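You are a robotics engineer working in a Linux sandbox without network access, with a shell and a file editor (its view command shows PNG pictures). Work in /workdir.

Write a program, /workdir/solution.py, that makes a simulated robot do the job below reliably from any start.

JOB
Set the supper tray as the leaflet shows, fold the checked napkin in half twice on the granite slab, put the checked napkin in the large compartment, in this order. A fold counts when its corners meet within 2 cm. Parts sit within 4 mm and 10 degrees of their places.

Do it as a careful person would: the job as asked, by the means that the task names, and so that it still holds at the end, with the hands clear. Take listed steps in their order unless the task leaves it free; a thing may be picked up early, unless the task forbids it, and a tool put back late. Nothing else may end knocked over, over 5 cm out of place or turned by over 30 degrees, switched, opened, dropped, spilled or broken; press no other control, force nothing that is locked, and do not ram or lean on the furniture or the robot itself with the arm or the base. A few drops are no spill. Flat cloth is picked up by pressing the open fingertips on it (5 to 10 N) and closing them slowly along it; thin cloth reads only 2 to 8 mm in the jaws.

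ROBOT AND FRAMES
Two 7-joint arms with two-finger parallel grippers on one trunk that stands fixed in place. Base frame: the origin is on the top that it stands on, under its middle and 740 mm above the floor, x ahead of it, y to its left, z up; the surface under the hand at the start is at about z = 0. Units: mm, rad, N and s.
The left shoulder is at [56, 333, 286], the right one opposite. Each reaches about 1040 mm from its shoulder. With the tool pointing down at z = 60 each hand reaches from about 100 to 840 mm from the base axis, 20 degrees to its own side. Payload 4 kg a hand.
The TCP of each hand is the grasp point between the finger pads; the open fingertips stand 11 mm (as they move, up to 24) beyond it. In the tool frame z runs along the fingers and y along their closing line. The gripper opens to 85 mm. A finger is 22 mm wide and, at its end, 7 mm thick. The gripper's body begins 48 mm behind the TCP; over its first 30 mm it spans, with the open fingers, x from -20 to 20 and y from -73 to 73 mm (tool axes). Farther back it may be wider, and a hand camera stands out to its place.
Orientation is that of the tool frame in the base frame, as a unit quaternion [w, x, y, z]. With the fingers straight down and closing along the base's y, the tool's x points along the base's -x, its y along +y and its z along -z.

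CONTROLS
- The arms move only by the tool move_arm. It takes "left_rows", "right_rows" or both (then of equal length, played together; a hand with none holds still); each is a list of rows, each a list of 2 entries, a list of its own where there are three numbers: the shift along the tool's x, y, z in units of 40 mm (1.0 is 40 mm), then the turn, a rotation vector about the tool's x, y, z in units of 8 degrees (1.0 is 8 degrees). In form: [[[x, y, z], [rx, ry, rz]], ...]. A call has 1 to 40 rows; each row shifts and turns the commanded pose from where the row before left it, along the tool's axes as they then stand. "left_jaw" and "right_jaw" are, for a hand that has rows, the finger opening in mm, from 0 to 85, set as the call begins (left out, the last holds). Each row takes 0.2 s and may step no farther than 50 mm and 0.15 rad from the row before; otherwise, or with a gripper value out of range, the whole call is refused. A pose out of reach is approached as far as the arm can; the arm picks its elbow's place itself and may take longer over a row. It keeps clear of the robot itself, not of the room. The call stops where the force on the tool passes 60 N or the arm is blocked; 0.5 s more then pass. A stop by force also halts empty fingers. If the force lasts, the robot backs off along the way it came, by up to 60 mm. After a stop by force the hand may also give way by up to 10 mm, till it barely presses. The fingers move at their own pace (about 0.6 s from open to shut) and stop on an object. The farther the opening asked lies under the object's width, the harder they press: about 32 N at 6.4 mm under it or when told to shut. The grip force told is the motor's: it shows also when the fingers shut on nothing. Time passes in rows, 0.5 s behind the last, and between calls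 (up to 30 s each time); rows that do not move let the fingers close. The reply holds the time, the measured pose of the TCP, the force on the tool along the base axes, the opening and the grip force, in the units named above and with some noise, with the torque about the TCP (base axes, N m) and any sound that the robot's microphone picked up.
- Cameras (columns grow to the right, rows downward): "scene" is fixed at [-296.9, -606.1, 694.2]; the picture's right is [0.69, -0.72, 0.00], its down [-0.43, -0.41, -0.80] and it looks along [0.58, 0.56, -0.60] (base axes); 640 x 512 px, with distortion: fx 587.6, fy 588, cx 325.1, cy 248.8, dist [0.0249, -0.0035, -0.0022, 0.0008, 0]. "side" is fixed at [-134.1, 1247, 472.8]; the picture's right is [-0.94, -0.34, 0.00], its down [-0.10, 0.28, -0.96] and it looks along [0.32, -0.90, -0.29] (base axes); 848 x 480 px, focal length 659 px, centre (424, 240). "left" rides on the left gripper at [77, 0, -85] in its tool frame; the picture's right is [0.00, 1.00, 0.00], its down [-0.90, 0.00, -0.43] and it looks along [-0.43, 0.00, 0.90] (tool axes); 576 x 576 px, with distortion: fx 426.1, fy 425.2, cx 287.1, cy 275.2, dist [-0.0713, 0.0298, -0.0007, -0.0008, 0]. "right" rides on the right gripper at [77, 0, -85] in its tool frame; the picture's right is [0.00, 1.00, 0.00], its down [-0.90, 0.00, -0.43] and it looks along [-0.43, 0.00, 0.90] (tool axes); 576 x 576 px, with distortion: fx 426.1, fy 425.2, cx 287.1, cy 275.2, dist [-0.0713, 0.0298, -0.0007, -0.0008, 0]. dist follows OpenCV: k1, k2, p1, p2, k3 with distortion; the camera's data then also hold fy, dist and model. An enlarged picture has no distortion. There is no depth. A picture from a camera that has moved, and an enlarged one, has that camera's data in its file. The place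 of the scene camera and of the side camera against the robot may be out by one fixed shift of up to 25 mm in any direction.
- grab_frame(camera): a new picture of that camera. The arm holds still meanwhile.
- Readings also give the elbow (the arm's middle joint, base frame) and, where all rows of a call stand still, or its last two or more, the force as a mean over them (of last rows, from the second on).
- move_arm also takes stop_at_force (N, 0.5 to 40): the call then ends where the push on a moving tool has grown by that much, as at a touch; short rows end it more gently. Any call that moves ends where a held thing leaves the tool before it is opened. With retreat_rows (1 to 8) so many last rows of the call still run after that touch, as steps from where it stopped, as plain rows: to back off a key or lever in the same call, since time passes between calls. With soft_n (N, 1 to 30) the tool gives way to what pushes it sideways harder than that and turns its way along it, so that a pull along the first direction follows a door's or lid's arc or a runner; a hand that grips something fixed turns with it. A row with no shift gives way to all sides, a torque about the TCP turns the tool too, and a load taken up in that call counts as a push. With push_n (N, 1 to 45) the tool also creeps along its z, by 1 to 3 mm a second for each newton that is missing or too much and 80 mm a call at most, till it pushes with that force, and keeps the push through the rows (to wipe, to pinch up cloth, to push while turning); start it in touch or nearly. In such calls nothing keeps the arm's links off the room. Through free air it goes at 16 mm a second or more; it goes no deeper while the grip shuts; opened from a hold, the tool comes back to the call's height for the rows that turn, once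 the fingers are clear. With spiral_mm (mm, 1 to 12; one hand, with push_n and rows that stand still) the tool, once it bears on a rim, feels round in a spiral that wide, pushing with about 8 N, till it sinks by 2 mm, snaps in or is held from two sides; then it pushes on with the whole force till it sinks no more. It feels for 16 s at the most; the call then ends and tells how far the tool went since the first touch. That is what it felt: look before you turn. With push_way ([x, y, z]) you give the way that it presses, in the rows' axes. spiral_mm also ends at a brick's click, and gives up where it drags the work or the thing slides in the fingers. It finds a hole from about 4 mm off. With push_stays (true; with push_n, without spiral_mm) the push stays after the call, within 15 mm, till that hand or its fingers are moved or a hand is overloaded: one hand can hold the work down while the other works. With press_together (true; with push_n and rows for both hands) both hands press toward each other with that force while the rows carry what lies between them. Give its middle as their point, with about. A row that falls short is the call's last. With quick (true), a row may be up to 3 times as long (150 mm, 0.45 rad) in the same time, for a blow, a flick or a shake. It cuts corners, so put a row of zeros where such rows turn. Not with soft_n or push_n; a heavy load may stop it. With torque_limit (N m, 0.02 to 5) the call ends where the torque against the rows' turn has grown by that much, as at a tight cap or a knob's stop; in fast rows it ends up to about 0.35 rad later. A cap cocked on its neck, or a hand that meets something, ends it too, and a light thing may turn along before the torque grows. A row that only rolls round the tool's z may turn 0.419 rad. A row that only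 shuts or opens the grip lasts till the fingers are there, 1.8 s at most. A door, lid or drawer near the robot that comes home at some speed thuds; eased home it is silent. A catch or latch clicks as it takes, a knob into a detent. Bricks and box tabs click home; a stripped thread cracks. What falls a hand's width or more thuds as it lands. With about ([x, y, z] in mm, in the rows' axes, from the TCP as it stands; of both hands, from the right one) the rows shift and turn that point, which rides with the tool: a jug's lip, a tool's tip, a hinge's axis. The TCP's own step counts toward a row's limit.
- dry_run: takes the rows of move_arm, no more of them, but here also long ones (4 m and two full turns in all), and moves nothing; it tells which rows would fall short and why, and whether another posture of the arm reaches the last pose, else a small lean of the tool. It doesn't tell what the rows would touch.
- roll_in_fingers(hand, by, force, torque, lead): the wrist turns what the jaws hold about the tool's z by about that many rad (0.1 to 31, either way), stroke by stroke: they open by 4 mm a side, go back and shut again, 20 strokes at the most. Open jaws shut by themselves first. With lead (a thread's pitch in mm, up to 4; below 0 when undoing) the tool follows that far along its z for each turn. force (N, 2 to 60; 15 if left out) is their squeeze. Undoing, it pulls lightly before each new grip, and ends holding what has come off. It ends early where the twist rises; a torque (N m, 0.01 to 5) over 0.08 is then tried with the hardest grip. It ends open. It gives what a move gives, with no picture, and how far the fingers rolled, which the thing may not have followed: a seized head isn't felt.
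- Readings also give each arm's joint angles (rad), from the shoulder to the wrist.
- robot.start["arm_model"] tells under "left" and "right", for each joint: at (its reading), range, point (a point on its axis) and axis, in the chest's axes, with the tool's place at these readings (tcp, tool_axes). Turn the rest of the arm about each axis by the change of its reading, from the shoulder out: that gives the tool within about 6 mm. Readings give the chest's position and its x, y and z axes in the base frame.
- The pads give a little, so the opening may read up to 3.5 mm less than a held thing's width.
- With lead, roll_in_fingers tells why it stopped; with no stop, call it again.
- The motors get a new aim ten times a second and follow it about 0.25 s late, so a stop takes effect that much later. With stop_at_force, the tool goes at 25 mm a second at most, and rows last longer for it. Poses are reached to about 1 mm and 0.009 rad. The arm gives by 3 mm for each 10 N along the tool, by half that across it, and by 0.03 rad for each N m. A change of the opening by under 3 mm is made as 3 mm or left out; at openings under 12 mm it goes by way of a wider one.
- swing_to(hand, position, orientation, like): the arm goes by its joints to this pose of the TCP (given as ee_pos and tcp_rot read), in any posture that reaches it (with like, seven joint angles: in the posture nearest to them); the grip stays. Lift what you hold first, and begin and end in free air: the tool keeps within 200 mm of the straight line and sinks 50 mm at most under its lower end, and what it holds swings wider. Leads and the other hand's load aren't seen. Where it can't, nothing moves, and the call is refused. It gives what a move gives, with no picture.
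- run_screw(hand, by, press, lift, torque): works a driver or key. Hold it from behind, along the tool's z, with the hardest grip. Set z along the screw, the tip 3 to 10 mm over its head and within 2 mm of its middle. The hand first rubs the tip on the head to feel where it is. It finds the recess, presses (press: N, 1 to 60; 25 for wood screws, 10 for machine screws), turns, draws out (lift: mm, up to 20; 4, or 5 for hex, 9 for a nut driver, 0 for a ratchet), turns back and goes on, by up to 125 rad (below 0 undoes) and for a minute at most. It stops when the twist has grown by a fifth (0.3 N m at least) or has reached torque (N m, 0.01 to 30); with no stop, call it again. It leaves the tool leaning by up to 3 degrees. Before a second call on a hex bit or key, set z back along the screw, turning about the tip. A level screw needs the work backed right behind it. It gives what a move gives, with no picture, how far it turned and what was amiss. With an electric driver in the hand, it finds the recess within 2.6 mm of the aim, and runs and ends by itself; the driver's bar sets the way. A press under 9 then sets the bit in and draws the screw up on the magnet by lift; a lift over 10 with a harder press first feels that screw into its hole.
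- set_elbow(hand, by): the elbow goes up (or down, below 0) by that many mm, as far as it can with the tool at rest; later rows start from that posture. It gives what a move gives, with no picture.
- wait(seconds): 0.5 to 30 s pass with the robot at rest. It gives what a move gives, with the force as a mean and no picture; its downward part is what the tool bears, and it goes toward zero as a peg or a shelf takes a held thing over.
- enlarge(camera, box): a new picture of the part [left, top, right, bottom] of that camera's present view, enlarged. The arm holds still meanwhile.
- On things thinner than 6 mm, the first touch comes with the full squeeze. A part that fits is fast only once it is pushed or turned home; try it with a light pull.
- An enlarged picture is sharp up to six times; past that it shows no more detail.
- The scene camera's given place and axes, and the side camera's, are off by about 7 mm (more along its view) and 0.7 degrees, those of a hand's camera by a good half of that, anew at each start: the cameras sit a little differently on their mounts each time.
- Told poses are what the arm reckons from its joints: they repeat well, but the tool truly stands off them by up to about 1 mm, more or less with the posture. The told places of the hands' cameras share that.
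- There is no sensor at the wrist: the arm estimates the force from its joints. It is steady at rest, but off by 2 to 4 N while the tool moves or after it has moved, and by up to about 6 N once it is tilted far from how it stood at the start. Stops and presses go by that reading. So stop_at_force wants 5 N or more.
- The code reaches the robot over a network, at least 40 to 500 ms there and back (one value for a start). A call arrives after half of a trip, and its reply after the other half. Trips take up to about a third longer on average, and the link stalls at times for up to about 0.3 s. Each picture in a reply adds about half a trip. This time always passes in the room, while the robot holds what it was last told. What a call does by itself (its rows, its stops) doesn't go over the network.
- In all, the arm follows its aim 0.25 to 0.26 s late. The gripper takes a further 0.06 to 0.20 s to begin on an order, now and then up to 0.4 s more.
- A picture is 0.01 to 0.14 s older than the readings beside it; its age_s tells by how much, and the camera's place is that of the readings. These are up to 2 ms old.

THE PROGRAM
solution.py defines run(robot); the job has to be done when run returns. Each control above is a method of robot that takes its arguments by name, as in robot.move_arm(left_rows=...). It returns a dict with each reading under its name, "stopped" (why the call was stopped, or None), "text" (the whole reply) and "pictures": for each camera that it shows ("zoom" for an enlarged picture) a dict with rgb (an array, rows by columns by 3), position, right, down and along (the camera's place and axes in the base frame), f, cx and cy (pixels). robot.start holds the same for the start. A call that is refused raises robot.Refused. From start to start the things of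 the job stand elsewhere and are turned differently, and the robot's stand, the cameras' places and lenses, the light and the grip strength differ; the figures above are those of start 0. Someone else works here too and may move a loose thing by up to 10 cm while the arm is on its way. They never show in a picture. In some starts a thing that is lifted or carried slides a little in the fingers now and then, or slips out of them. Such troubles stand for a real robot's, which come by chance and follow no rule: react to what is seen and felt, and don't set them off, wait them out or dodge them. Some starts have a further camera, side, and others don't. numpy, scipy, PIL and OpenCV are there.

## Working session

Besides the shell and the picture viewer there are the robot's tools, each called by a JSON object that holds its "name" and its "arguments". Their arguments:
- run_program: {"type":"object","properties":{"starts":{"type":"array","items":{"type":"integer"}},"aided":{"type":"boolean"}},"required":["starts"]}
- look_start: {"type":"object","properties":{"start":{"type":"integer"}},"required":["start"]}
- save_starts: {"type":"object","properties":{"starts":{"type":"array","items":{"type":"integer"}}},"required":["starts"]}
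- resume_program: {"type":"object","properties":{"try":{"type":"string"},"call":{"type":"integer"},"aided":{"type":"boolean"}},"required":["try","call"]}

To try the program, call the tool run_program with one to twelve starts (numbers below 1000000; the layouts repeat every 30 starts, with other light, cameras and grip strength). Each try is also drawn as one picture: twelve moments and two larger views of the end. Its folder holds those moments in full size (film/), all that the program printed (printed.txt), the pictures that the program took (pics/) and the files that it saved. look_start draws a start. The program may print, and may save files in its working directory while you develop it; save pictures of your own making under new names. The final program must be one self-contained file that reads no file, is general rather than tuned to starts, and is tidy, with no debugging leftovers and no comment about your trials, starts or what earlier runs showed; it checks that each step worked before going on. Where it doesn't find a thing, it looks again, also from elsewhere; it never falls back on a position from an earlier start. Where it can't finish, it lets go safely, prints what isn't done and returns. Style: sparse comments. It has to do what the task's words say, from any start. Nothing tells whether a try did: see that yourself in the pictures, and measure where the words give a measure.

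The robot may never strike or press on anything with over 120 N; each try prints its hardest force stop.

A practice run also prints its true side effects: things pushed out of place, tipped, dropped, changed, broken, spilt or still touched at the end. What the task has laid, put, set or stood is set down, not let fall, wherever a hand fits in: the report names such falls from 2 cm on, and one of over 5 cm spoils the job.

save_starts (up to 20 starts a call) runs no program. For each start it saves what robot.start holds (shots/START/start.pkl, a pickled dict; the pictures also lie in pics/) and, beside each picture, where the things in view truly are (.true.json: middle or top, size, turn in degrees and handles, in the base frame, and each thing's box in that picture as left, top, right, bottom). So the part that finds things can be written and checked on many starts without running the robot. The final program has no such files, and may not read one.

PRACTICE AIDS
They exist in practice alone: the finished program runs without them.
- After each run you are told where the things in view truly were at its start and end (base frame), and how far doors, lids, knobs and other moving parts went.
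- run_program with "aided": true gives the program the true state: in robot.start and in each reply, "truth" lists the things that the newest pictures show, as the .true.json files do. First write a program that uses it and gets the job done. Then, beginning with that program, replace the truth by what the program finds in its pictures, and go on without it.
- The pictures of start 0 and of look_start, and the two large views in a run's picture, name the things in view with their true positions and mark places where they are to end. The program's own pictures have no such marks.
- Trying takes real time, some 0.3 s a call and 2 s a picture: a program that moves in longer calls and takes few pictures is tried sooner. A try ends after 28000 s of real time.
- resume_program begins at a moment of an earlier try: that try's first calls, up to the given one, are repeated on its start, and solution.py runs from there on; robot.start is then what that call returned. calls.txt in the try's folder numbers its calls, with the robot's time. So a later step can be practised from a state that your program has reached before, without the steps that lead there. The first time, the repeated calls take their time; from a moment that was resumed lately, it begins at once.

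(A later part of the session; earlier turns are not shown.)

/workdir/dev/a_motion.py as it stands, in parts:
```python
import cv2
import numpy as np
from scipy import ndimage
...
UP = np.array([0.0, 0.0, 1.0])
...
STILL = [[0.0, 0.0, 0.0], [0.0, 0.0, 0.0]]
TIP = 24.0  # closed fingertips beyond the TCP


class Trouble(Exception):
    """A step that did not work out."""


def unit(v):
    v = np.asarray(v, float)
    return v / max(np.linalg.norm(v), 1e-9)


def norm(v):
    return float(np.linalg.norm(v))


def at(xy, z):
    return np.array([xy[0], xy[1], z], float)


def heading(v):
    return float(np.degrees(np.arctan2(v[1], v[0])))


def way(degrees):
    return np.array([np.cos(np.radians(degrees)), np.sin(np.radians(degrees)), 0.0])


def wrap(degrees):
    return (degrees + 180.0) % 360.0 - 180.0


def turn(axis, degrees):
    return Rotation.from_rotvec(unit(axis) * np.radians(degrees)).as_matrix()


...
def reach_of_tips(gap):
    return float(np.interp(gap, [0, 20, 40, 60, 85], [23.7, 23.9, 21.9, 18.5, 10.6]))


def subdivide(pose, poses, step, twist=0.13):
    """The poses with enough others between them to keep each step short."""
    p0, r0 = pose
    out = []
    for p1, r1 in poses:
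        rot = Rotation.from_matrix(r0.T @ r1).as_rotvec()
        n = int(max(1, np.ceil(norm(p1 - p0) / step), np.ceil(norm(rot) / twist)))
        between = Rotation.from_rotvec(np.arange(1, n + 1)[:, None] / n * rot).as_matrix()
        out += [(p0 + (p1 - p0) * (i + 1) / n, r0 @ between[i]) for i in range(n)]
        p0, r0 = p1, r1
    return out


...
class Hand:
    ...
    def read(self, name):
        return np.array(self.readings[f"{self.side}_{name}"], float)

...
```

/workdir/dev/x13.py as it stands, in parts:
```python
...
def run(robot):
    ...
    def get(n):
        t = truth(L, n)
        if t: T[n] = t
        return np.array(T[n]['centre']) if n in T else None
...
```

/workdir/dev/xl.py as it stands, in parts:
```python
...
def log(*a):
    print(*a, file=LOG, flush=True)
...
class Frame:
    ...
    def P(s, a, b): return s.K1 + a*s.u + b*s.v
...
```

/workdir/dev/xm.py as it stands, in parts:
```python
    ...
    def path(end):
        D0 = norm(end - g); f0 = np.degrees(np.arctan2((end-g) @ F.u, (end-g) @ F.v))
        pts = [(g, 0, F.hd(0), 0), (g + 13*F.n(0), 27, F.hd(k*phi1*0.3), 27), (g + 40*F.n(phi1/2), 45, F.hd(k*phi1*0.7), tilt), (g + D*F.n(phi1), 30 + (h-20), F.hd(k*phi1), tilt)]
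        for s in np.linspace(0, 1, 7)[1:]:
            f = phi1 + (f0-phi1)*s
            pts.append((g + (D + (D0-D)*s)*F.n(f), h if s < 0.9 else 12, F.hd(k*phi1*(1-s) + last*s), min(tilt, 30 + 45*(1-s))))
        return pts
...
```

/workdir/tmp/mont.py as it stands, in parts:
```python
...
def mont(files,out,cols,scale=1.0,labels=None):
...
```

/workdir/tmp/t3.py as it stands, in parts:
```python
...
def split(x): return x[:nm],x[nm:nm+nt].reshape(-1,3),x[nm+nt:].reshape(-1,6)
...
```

```bash
cd /workdir; python3 - <<'E'
s=open('dev/a_motion.py').read()
print(s[:10])
E
cat > dev/b_view.py <<'E'


class View:
    """A picture with the place and the lens of its camera."""

    def __init__(self, picture, mount=None, gap=None):
        self.rgb = np.ascontiguousarray(picture["rgb"], np.uint8)
        axes = np.array([picture["right"], picture["down"], picture["along"]], float)
        self.told = np.array(picture["position"], float), Rotation.from_matrix(axes.T).as_matrix()
        self.focal = np.array([picture["f"], picture.get("fy") or picture["f"]], float)
        self.centre = np.array([picture["cx"], picture["cy"]], float) - 0.5
        self.dist = np.array(picture.get("dist") or [0.0] * 5, float)
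        self.seat(np.zeros(6) if mount is None else mount)
        self.free = np.ones(self.rgb.shape[:2], np.uint8)
        if gap is not None:
            for box in hand_boxes(gap)[:7]:
                corners = (np.array(list(product(*box))) - CAMERA) @ CAMERA_AXES
                pixels = self.project(corners @ self.axes.T + self.position)
                cv2.fillConvexPoly(self.free, cv2.convexHull(pixels.astype(np.int32)), 0)
            self.free = cv2.erode(self.free, np.ones((25, 25), np.uint8))

    def seat(self, mount):
        """Corrects the told place by a shift and a turn (degrees) in the camera's axes."""
        self.position = self.told[0] + self.told[1] @ mount[:3]
        self.axes = self.told[1] @ Rotation.from_rotvec(np.radians(mount[3:])).as_matrix()

    def project(self, points):
        local = (np.asarray(points, float) - self.position) @ self.axes
        xy = local[..., :2] / np.maximum(local[..., 2:], 1.0)
        x, y = xy[..., 0], xy[..., 1]
        r2 = np.minimum(x * x + y * y, 1.6)
        k1, k2, p1, p2, k3 = self.dist
        radial = 1 + r2 * (k1 + r2 * (k2 + r2 * k3))
        bent = np.stack([x * radial + 2 * p1 * x * y + p2 * (r2 + 2 * x * x),
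                         y * radial + 2 * p2 * x * y + p1 * (r2 + 2 * y * y)], axis=-1)
        return np.clip(bent * self.focal + self.centre, -9999, 9999)

    def rays(self, pixels):
        flat = ((np.asarray(pixels, float) - self.centre) / self.focal).reshape(-1, 1, 2)
        xy = cv2.undistortPoints(flat, np.eye(3), self.dist).reshape(np.shape(pixels))
        return np.concatenate([xy, np.ones_like(xy[..., :1])], axis=-1) @ self.axes.T

    def locate(self, pixels, z):
        """Where the pixels' rays meet the level z."""
        rays = self.rays(pixels)
        return self.position + rays * ((z - self.position[2]) / np.minimum(rays[..., 2:], -1e-3))

    def sample(self, points, image=None):
        image = self.rgb if image is None else image
        pixels = self.project(points).astype(np.float32)
        return cv2.remap(image, pixels[..., 0], pixels[..., 1], cv2.INTER_LINEAR)

    def colours(self, blur=0.6):
        return cv2.GaussianBlur(self.rgb.astype(np.float32), (0, 0), blur) + 1


def grid(centre, yaw, half, step=1.0):
    """Points on the level of `centre`; rows run along `yaw`, columns across it."""
    a, b = (np.arange(-h, h + step / 2, step) for h in np.broadcast_to(half, 2))
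    return centre + a[:, None, None] * way(yaw) + b[None, :, None] * way(yaw + 90)


def find_edges(view, image, points, normals, reach):
    """Where `image` falls most steeply along each normal: pixels, their normals, steepness."""
    pixels = view.project(points)
    tangents = view.project(points + np.cross(UP, normals)) - pixels
    across = tangents[:, ::-1] * [1, -1] / np.maximum(np.linalg.norm(tangents, axis=1), 1e-6)[:, None]
    across *= np.sign(np.sum((view.project(points + normals) - pixels) * across, axis=1))[:, None]
    steps = np.arange(-reach - 2, reach + 2.1, 0.5)
    line = (pixels[:, None] + steps[:, None] * across[:, None]).astype(np.float32)
    seen, profile = (cv2.remap(i, line[..., 0], line[..., 1], cv2.INTER_LINEAR) for i in (view.free, image))
    fall = -2 * ndimage.gaussian_filter1d(profile, 1.5, order=1, axis=1, mode="nearest")
    best = np.argmax((fall * (1 - 0.4 * (steps / (reach + 1)) ** 2))[:, 3:-3], axis=1) + 3
    a, b, c = (fall[np.arange(len(best)), best + k] for k in (-1, 0, 1))
    offset = steps[best] + 0.5 * np.clip(0.5 * (a - c) / np.minimum(a - 2 * b + c, -1e-6), -1, 1)
    return pixels + offset[:, None] * across, across, b * seen.all(axis=1)


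def tray_edges():
    """Top edges of the rim and the rings, their outward normals and which side is light."""
    edges = []
    for sign, t in product((1, -1), np.linspace(-0.95, 0.95, 30)):
        edges.append([sign * TRAY[0], t * TRAY[1], TRAY[2], sign, 0, 0, -1])
        edges.append([t * TRAY[0], sign * TRAY[1], TRAY[2], 0, sign, 0, -1])
    for (x, y, radius), angle in product(RINGS.values(), range(0, 360, 10)):
        edges.append([*(at((x, y), RING_TOP) + radius * way(angle)), *way(angle), 1])
        edges.append([*(at((x, y), RING_TOP) + (radius - 4.3) * way(angle)), *-way(angle), 1])
    edges = np.array(edges)
    return edges[:, :3], edges[:, 3:6], edges[:, 6:]


def fit_tray(views, place, mount, calibrate, reaches=(14, 8, 5, 3, 2)):
    """The tray's (x, y, yaw), the camera's seat on its mount, and the share of edges met."""
    points, normals, light = tray_edges()
    images = []
    for view in views:
        rgb = view.colours()
        images.append((rgb[..., 1] - 0.8 * rgb[..., 2]) * 2 / np.percentile(rgb[view.free > 0, 1], 70))

    def placed(x):
        for view in views:
            view.seat(x[3:] if calibrate else mount)
        return points @ turn(UP, x[2]).T + at(x, 0)

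    def misses(x):
        world = placed(x)
        parts = [np.sum((view.project(world[use]) - pixels) * across, axis=1)
                 for view, (use, pixels, across) in zip(views, found)]
        return np.concatenate(parts + ([x[3:] / [1.5, 1.5, 1.5, 0.15, 0.15, 0.15]] if calibrate else []))

    x = np.concatenate([place, mount]) if calibrate else np.array(place, float)
    for reach in reaches:
        world, outward, found, expected = placed(x), normals @ turn(UP, x[2]).T, [], 0
        for view, image in zip(views, images):
            pixels, across, steep = find_edges(view, image, world, outward * light, reach)
            bare = (np.sum((world - view.position) * outward, axis=1) > 0) & (steep != 0)
            use = bare & (steep > 0.035)
            expected += bare.sum()
            found.append((use, pixels[use], across[use]))
        if sum(f[0].sum() for f in found) < 40:
            return np.array(place, float), mount, 0.0
        x = least_squares(misses, x, loss="soft_l1" if reach > 5 else "cauchy", f_scale=reach / 4, max_nfev=15).x
    return x[:3], x[3:] if calibrate else mount, float(np.sum(np.abs(misses(x)) < 1.3) / expected)
E
cat > dev/c_cloth.py <<'E'


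class Outline:
    """The napkin's outline: four sides, each a curve round a rectangle."""

    def __init__(self, centre, yaw, sides):
        self.sides = sides
        self.corners = []
        for k in range(4):
            (a, b), (c, d) = sides[k][[-8, -1]], sides[(k + 1) % 4][[7, 0]]
            ahead, back = unit(unit(b - a) + way(yaw + 90 * k + 90)), unit(unit(d - c) + way(yaw + 90 * k))
            self.corners.append(b + ahead * np.linalg.solve(np.array([ahead[:2], -back[:2]]).T, (d - b)[:2])[0])
        self.corners = np.array(self.corners)
        self.centre, self.yaw = centre, yaw
        self.points = np.concatenate([np.vstack([s, c]) for s, c in zip(sides, self.corners)])
        self.size = np.array([np.median(sides[k] @ way(yaw + 90 * k)) - np.median(sides[k + 2] @ way(yaw + 90 * k))
                              for k in (0, 1)])

    def edge(self, near, inward):
        """The point of the outline that lies in line with `near` along `inward`."""
        side = self.sides[int(np.round(wrap(heading(-inward) - self.yaw) / 90)) % 4]
        aside = np.abs((side - near) @ np.cross(UP, inward))
        return near + inward * np.mean((side[aside < aside.min() + 9] - near) @ inward)


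def see_napkin(view, near, half=270):
    """The outline of the checked cloth near a point, or None."""
    points = grid(near, 0, half)
    rgb, free = view.sample(points, view.colours(0.9)), view.sample(points, view.free) > 0
    red, green, blue = np.moveaxis(rgb + 1, -1, 0)
    checks = ((red - 2 * green + blue) / (red + green + blue) > 0.22) & (red > 1.9 * green) & (red > 40) & free
    checks = cv2.morphologyEx(checks.astype(np.uint8), cv2.MORPH_OPEN, disc(2))
    count, labels = cv2.connectedComponents(cv2.dilate(checks, disc(15)))
    if count < 2:
        return None
    cloth = checks * (labels == 1 + np.argmax(np.bincount(labels[checks > 0])[1:]))
    if cloth.sum() < 1500:
        return None
    middle, size, yaw = cv2.minAreaRect(points[cloth > 0][:, :2].astype(np.float32))
    centre, size = at(middle, near[2]), np.array(size) / 2

    # A colour table learnt inside and outside the red checks tells cloth from ground.
    hull = cv2.fillConvexPoly(np.zeros_like(checks), cv2.convexHull(cv2.findNonZero(cloth)), 1)
    away = cv2.distanceTransform(1 - hull, cv2.DIST_L2, 3)
    shade = np.log(rgb + 1)
    cells = np.stack([(shade[..., 0] - shade[..., 1]) * 30 + 8, (shade[..., 1] - shade[..., 2]) * 30 + 12,
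                      shade[..., 1] * 9 - 15], axis=-1)
    cells = np.ravel_multi_index(tuple(np.moveaxis(cells.astype(int), -1, 0)), (64, 40, 40), mode="clip")
    inside, outside = (ndimage.gaussian_filter(np.bincount(cells[m], minlength=102400).reshape(64, 40, 40)
                                               / max(m.sum(), 1), 1.0).ravel()
                       for m in ((hull > 0) & free, (away > 14) & (away < 45) & free))
    vote = ((inside - outside) / (inside + outside + 2e-6))[cells].astype(np.float32) * free

    sides, seen = [], []
    for k in range(4):
        out, depth, length = yaw + 90 * k, size[k % 2], size[1 - k % 2]
        band = grid(centre + (depth - 10) * way(out), out, (36, max(length - 12, 12)))
        cell = (band - points[0, 0]).astype(np.float32)
        votes = cv2.remap(vote, cell[..., 1], cell[..., 0], cv2.INTER_LINEAR)
        gain = ndimage.gaussian_filter1d(np.cumsum(votes, axis=0), 7, axis=1, mode="nearest")
        best = ndimage.gaussian_filter1d(np.argmax(gain, axis=0) + 0.5, 4, mode="nearest")
        sides.append((band[0] + best[:, None] * way(out))[::3])
        seen.append(view.sample((sides[-1] + 4 * way(out))[None], view.free).mean())
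    outline = Outline(centre, yaw, sides)
    outline.whole = min(seen) > 0.9
    return outline
E
python3 - <<'E'
s=open('/workdir/dev/a_motion.py').read()
s=s.replace('''import cv2
import numpy''','''from itertools import product

import cv2
import numpy''')
s=s.replace('''TIP = 24.0  # closed fingertips beyond the TCP
''','''TIP = 24.0  # closed fingertips beyond the TCP
CAMERA = np.array([77.0, 0.0, -85.0])
CAMERA_AXES = Rotation.from_matrix(np.array([[0, 1, 0], [-0.903, 0, -0.43], [-0.43, 0, 0.903]]).T).as_matrix()

# The tray in its own frame: x runs toward the rings, y toward the largest of them.
TRAY = (165.0, 140.0, 18.0)
TRAY_FLOOR, RING_TOP = 6.0, 16.2
RINGS = {"cup": (105.0, 88.0, 36.4), "dish": (105.0, 5.0, 27.0),
         "salt": (86.0, -58.0, 22.5), "pepper": (128.0, -105.0, 22.5)}
SLAB_TOP = 8.0
''')
s=s.replace('''def subdivide(''','''def disc(radius):
    return cv2.getStructuringElement(cv2.MORPH_ELLIPSE, (2 * radius + 1,) * 2)


def hand_boxes(gap):
    """Fingers, linkage, palm, camera and wrist as boxes in the tool frame."""
    tip, half = reach_of_tips(gap), gap / 2
    finger = [((-11, 11), (half, half + 7.5), (tip - 20, tip)),
              ((-13, 13), (half, half + 16), (tip - 42, tip - 20)),
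              ((-19, 19), (half * 0.6, 46 + half * 0.64), (-80, tip - 42))]
    mirrored = [(x, (-y[1], -y[0]), z) for x, y, z in finger]
    return finger + mirrored + [((-32, 32), (-42, 42), (-150, -58)), ((45, 112), (-28, 28), (-135, -68)),
                                ((-46, 46), (-46, 46), (-350, -150)), ((40, 90), (-46, 46), (-190, -140))]


def subdivide(''')
open('/workdir/dev/a_motion.py','w').write(s)
E
cat > tmp/vl.py <<'E'
import json,cv2,numpy as np,glob,sys,pickle,time
for _f in sorted(glob.glob('/workdir/dev/[a-h]_*.py')): exec(open(_f).read())
sys.path.insert(0,'/workdir/tmp'); from mont import mont
np.set_printoptions(precision=1, suppress=True, linewidth=200)
def loadpic(f):
    j=json.load(open(f[:-4]+'.json')); j['rgb']=cv2.imread(f)[...,::-1]; return j
def plan_view(V,c,half,z,res=1.0):
    g=np.arange(-half,half,res); X,Y=np.meshgrid(c[0]-g,c[1]-g,indexing='ij')
    return np.ascontiguousarray(V.sample(np.stack([X,Y,np.full_like(X,z)],-1))[...,::-1])
def plan_px(P,c,half,res): P=np.atleast_2d(P); return np.stack([(c[1]+half-P[:,1])/res,(c[0]+half-P[:,0])/res],1).round().astype(np.int32)
def pics(run): return sorted(f for f in glob.glob(f'/workdir/runs/{run}/pics/*.png') if '/000_' not in f)
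def tagged(run):
    tags=[l.split()[1:] for l in open(f'/workdir/runs/{run}/log.txt') if l.startswith('PIC')]
    g=[f for f in pics(run) if 'zoom' not in f]
    if run.endswith('2880'): g=g[:17]+g[18:]
    return [(' '.join(t),f,'left' if 'left' in f else 'right') for t,f in zip(tags,g)]
def things(layout):
    T={}
    for f in glob.glob(f'/workdir/shots/{layout%30}/pics/*.true.json'):
        for t in json.load(open(f))['things']: T[t['name']]=t
    return T
E
cat > tmp/t5.py <<'E'
exec(open('/workdir/tmp/vl.py').read())
C=pickle.load(open('tmp/mounts.pkl','rb'))
ims=[]
for r in ('016_start2880','016_start2943','016_start2977'):
    T=things(int(r.split('start')[1])); c=T['granite slab']['top']; tg=tagged(r)
    vs=[View(loadpic(f),gap=85) for tag,f,side in tg if side=='right' and tag.startswith('tray')]
    t=time.time(); pl,m,q=fit_tray(vs,np.r_[T['supper tray']['centre'][:2],-1]+[4,-4,1],np.zeros(6),True); print(pl-np.r_[T['supper tray']['centre'][:2],0],m.round(2).tolist(),C[(r,'right')].round(2).tolist(),q,time.time()-t)
    for tag,f,side in [x for x in tg if x[0].startswith('slab')][:2]:
        V=View(loadpic(f),m,85); t=time.time(); O=see_napkin(V,at(c,9.5)); t=time.time()-t
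        im=plan_view(V,c,200,9.5,0.66); K=np.array(T['checked napkin']['own_corners'])
        print(O.size,O.whole,[(O.corners[np.argmin(np.linalg.norm(O.corners-k,axis=1))]-k)[:2].round().tolist() for k in K],round(t,2))
        cv2.polylines(im,[plan_px(O.points,c,200,.66)],True,(0,255,0),1); ims.append(im)
im=np.ascontiguousarray(V.rgb[...,::-1]); im[V.free==0]//=2; im[V.free==0,0]+=90; ims[-1]=im
mont(ims,'tmp/m1.png',3,1.0)
E
python3 tmp/t5.py
```

```text
import cv2
[-0.5 -0.  -1. ] [2.4, 2.75, 4.31, -0.05, -0.11, -0.0] [3.36, 2.93, 4.27, -0.05, -0.22, -0.1] 0.9799426934097422 0.15814423561096191
[320.8 321.1] False [[3.0, -38.0], [0.0, 18.0], [1.0, -3.0], [3.0, -0.0]] 0.11
[320.8 320.6] False [[24.0, -2.0], [-1.0, -0.0], [2.0, -2.0], [-26.0, -30.0]] 0.16
[ 0.7  0.5 -1. ] [0.27, -1.41, -1.2, 0.27, 0.04, 0.0] [0.53, -1.35, -0.82, 0.25, -0.01, -0.2] 0.9970149253731343 0.1911332607269287
[320.5 320.7] False [[4.0, -34.0], [1.0, 16.0], [2.0, -2.0], [5.0, 1.0]] 0.13
[320.6 320.2] False [[25.0, -3.0], [-0.0, 0.0], [1.0, -2.0], [-23.0, -2.0]] 0.16
[-0.8  0.8 -1. ] [2.47, 2.77, 0.58, -0.25, -0.48, -0.01] [3.5, 4.21, 0.07, -0.02, -0.44, 0.04] 0.9786324786324786 0.1635735034942627
[321.  320.5] False [[2.0, -34.0], [0.0, 21.0], [1.0, -1.0], [2.0, 1.0]] 0.1
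[321.4 320.8] False [[27.0, -2.0], [-2.0, -0.0], [1.0, -0.0], [-21.0, -2.0]] 0.1
```

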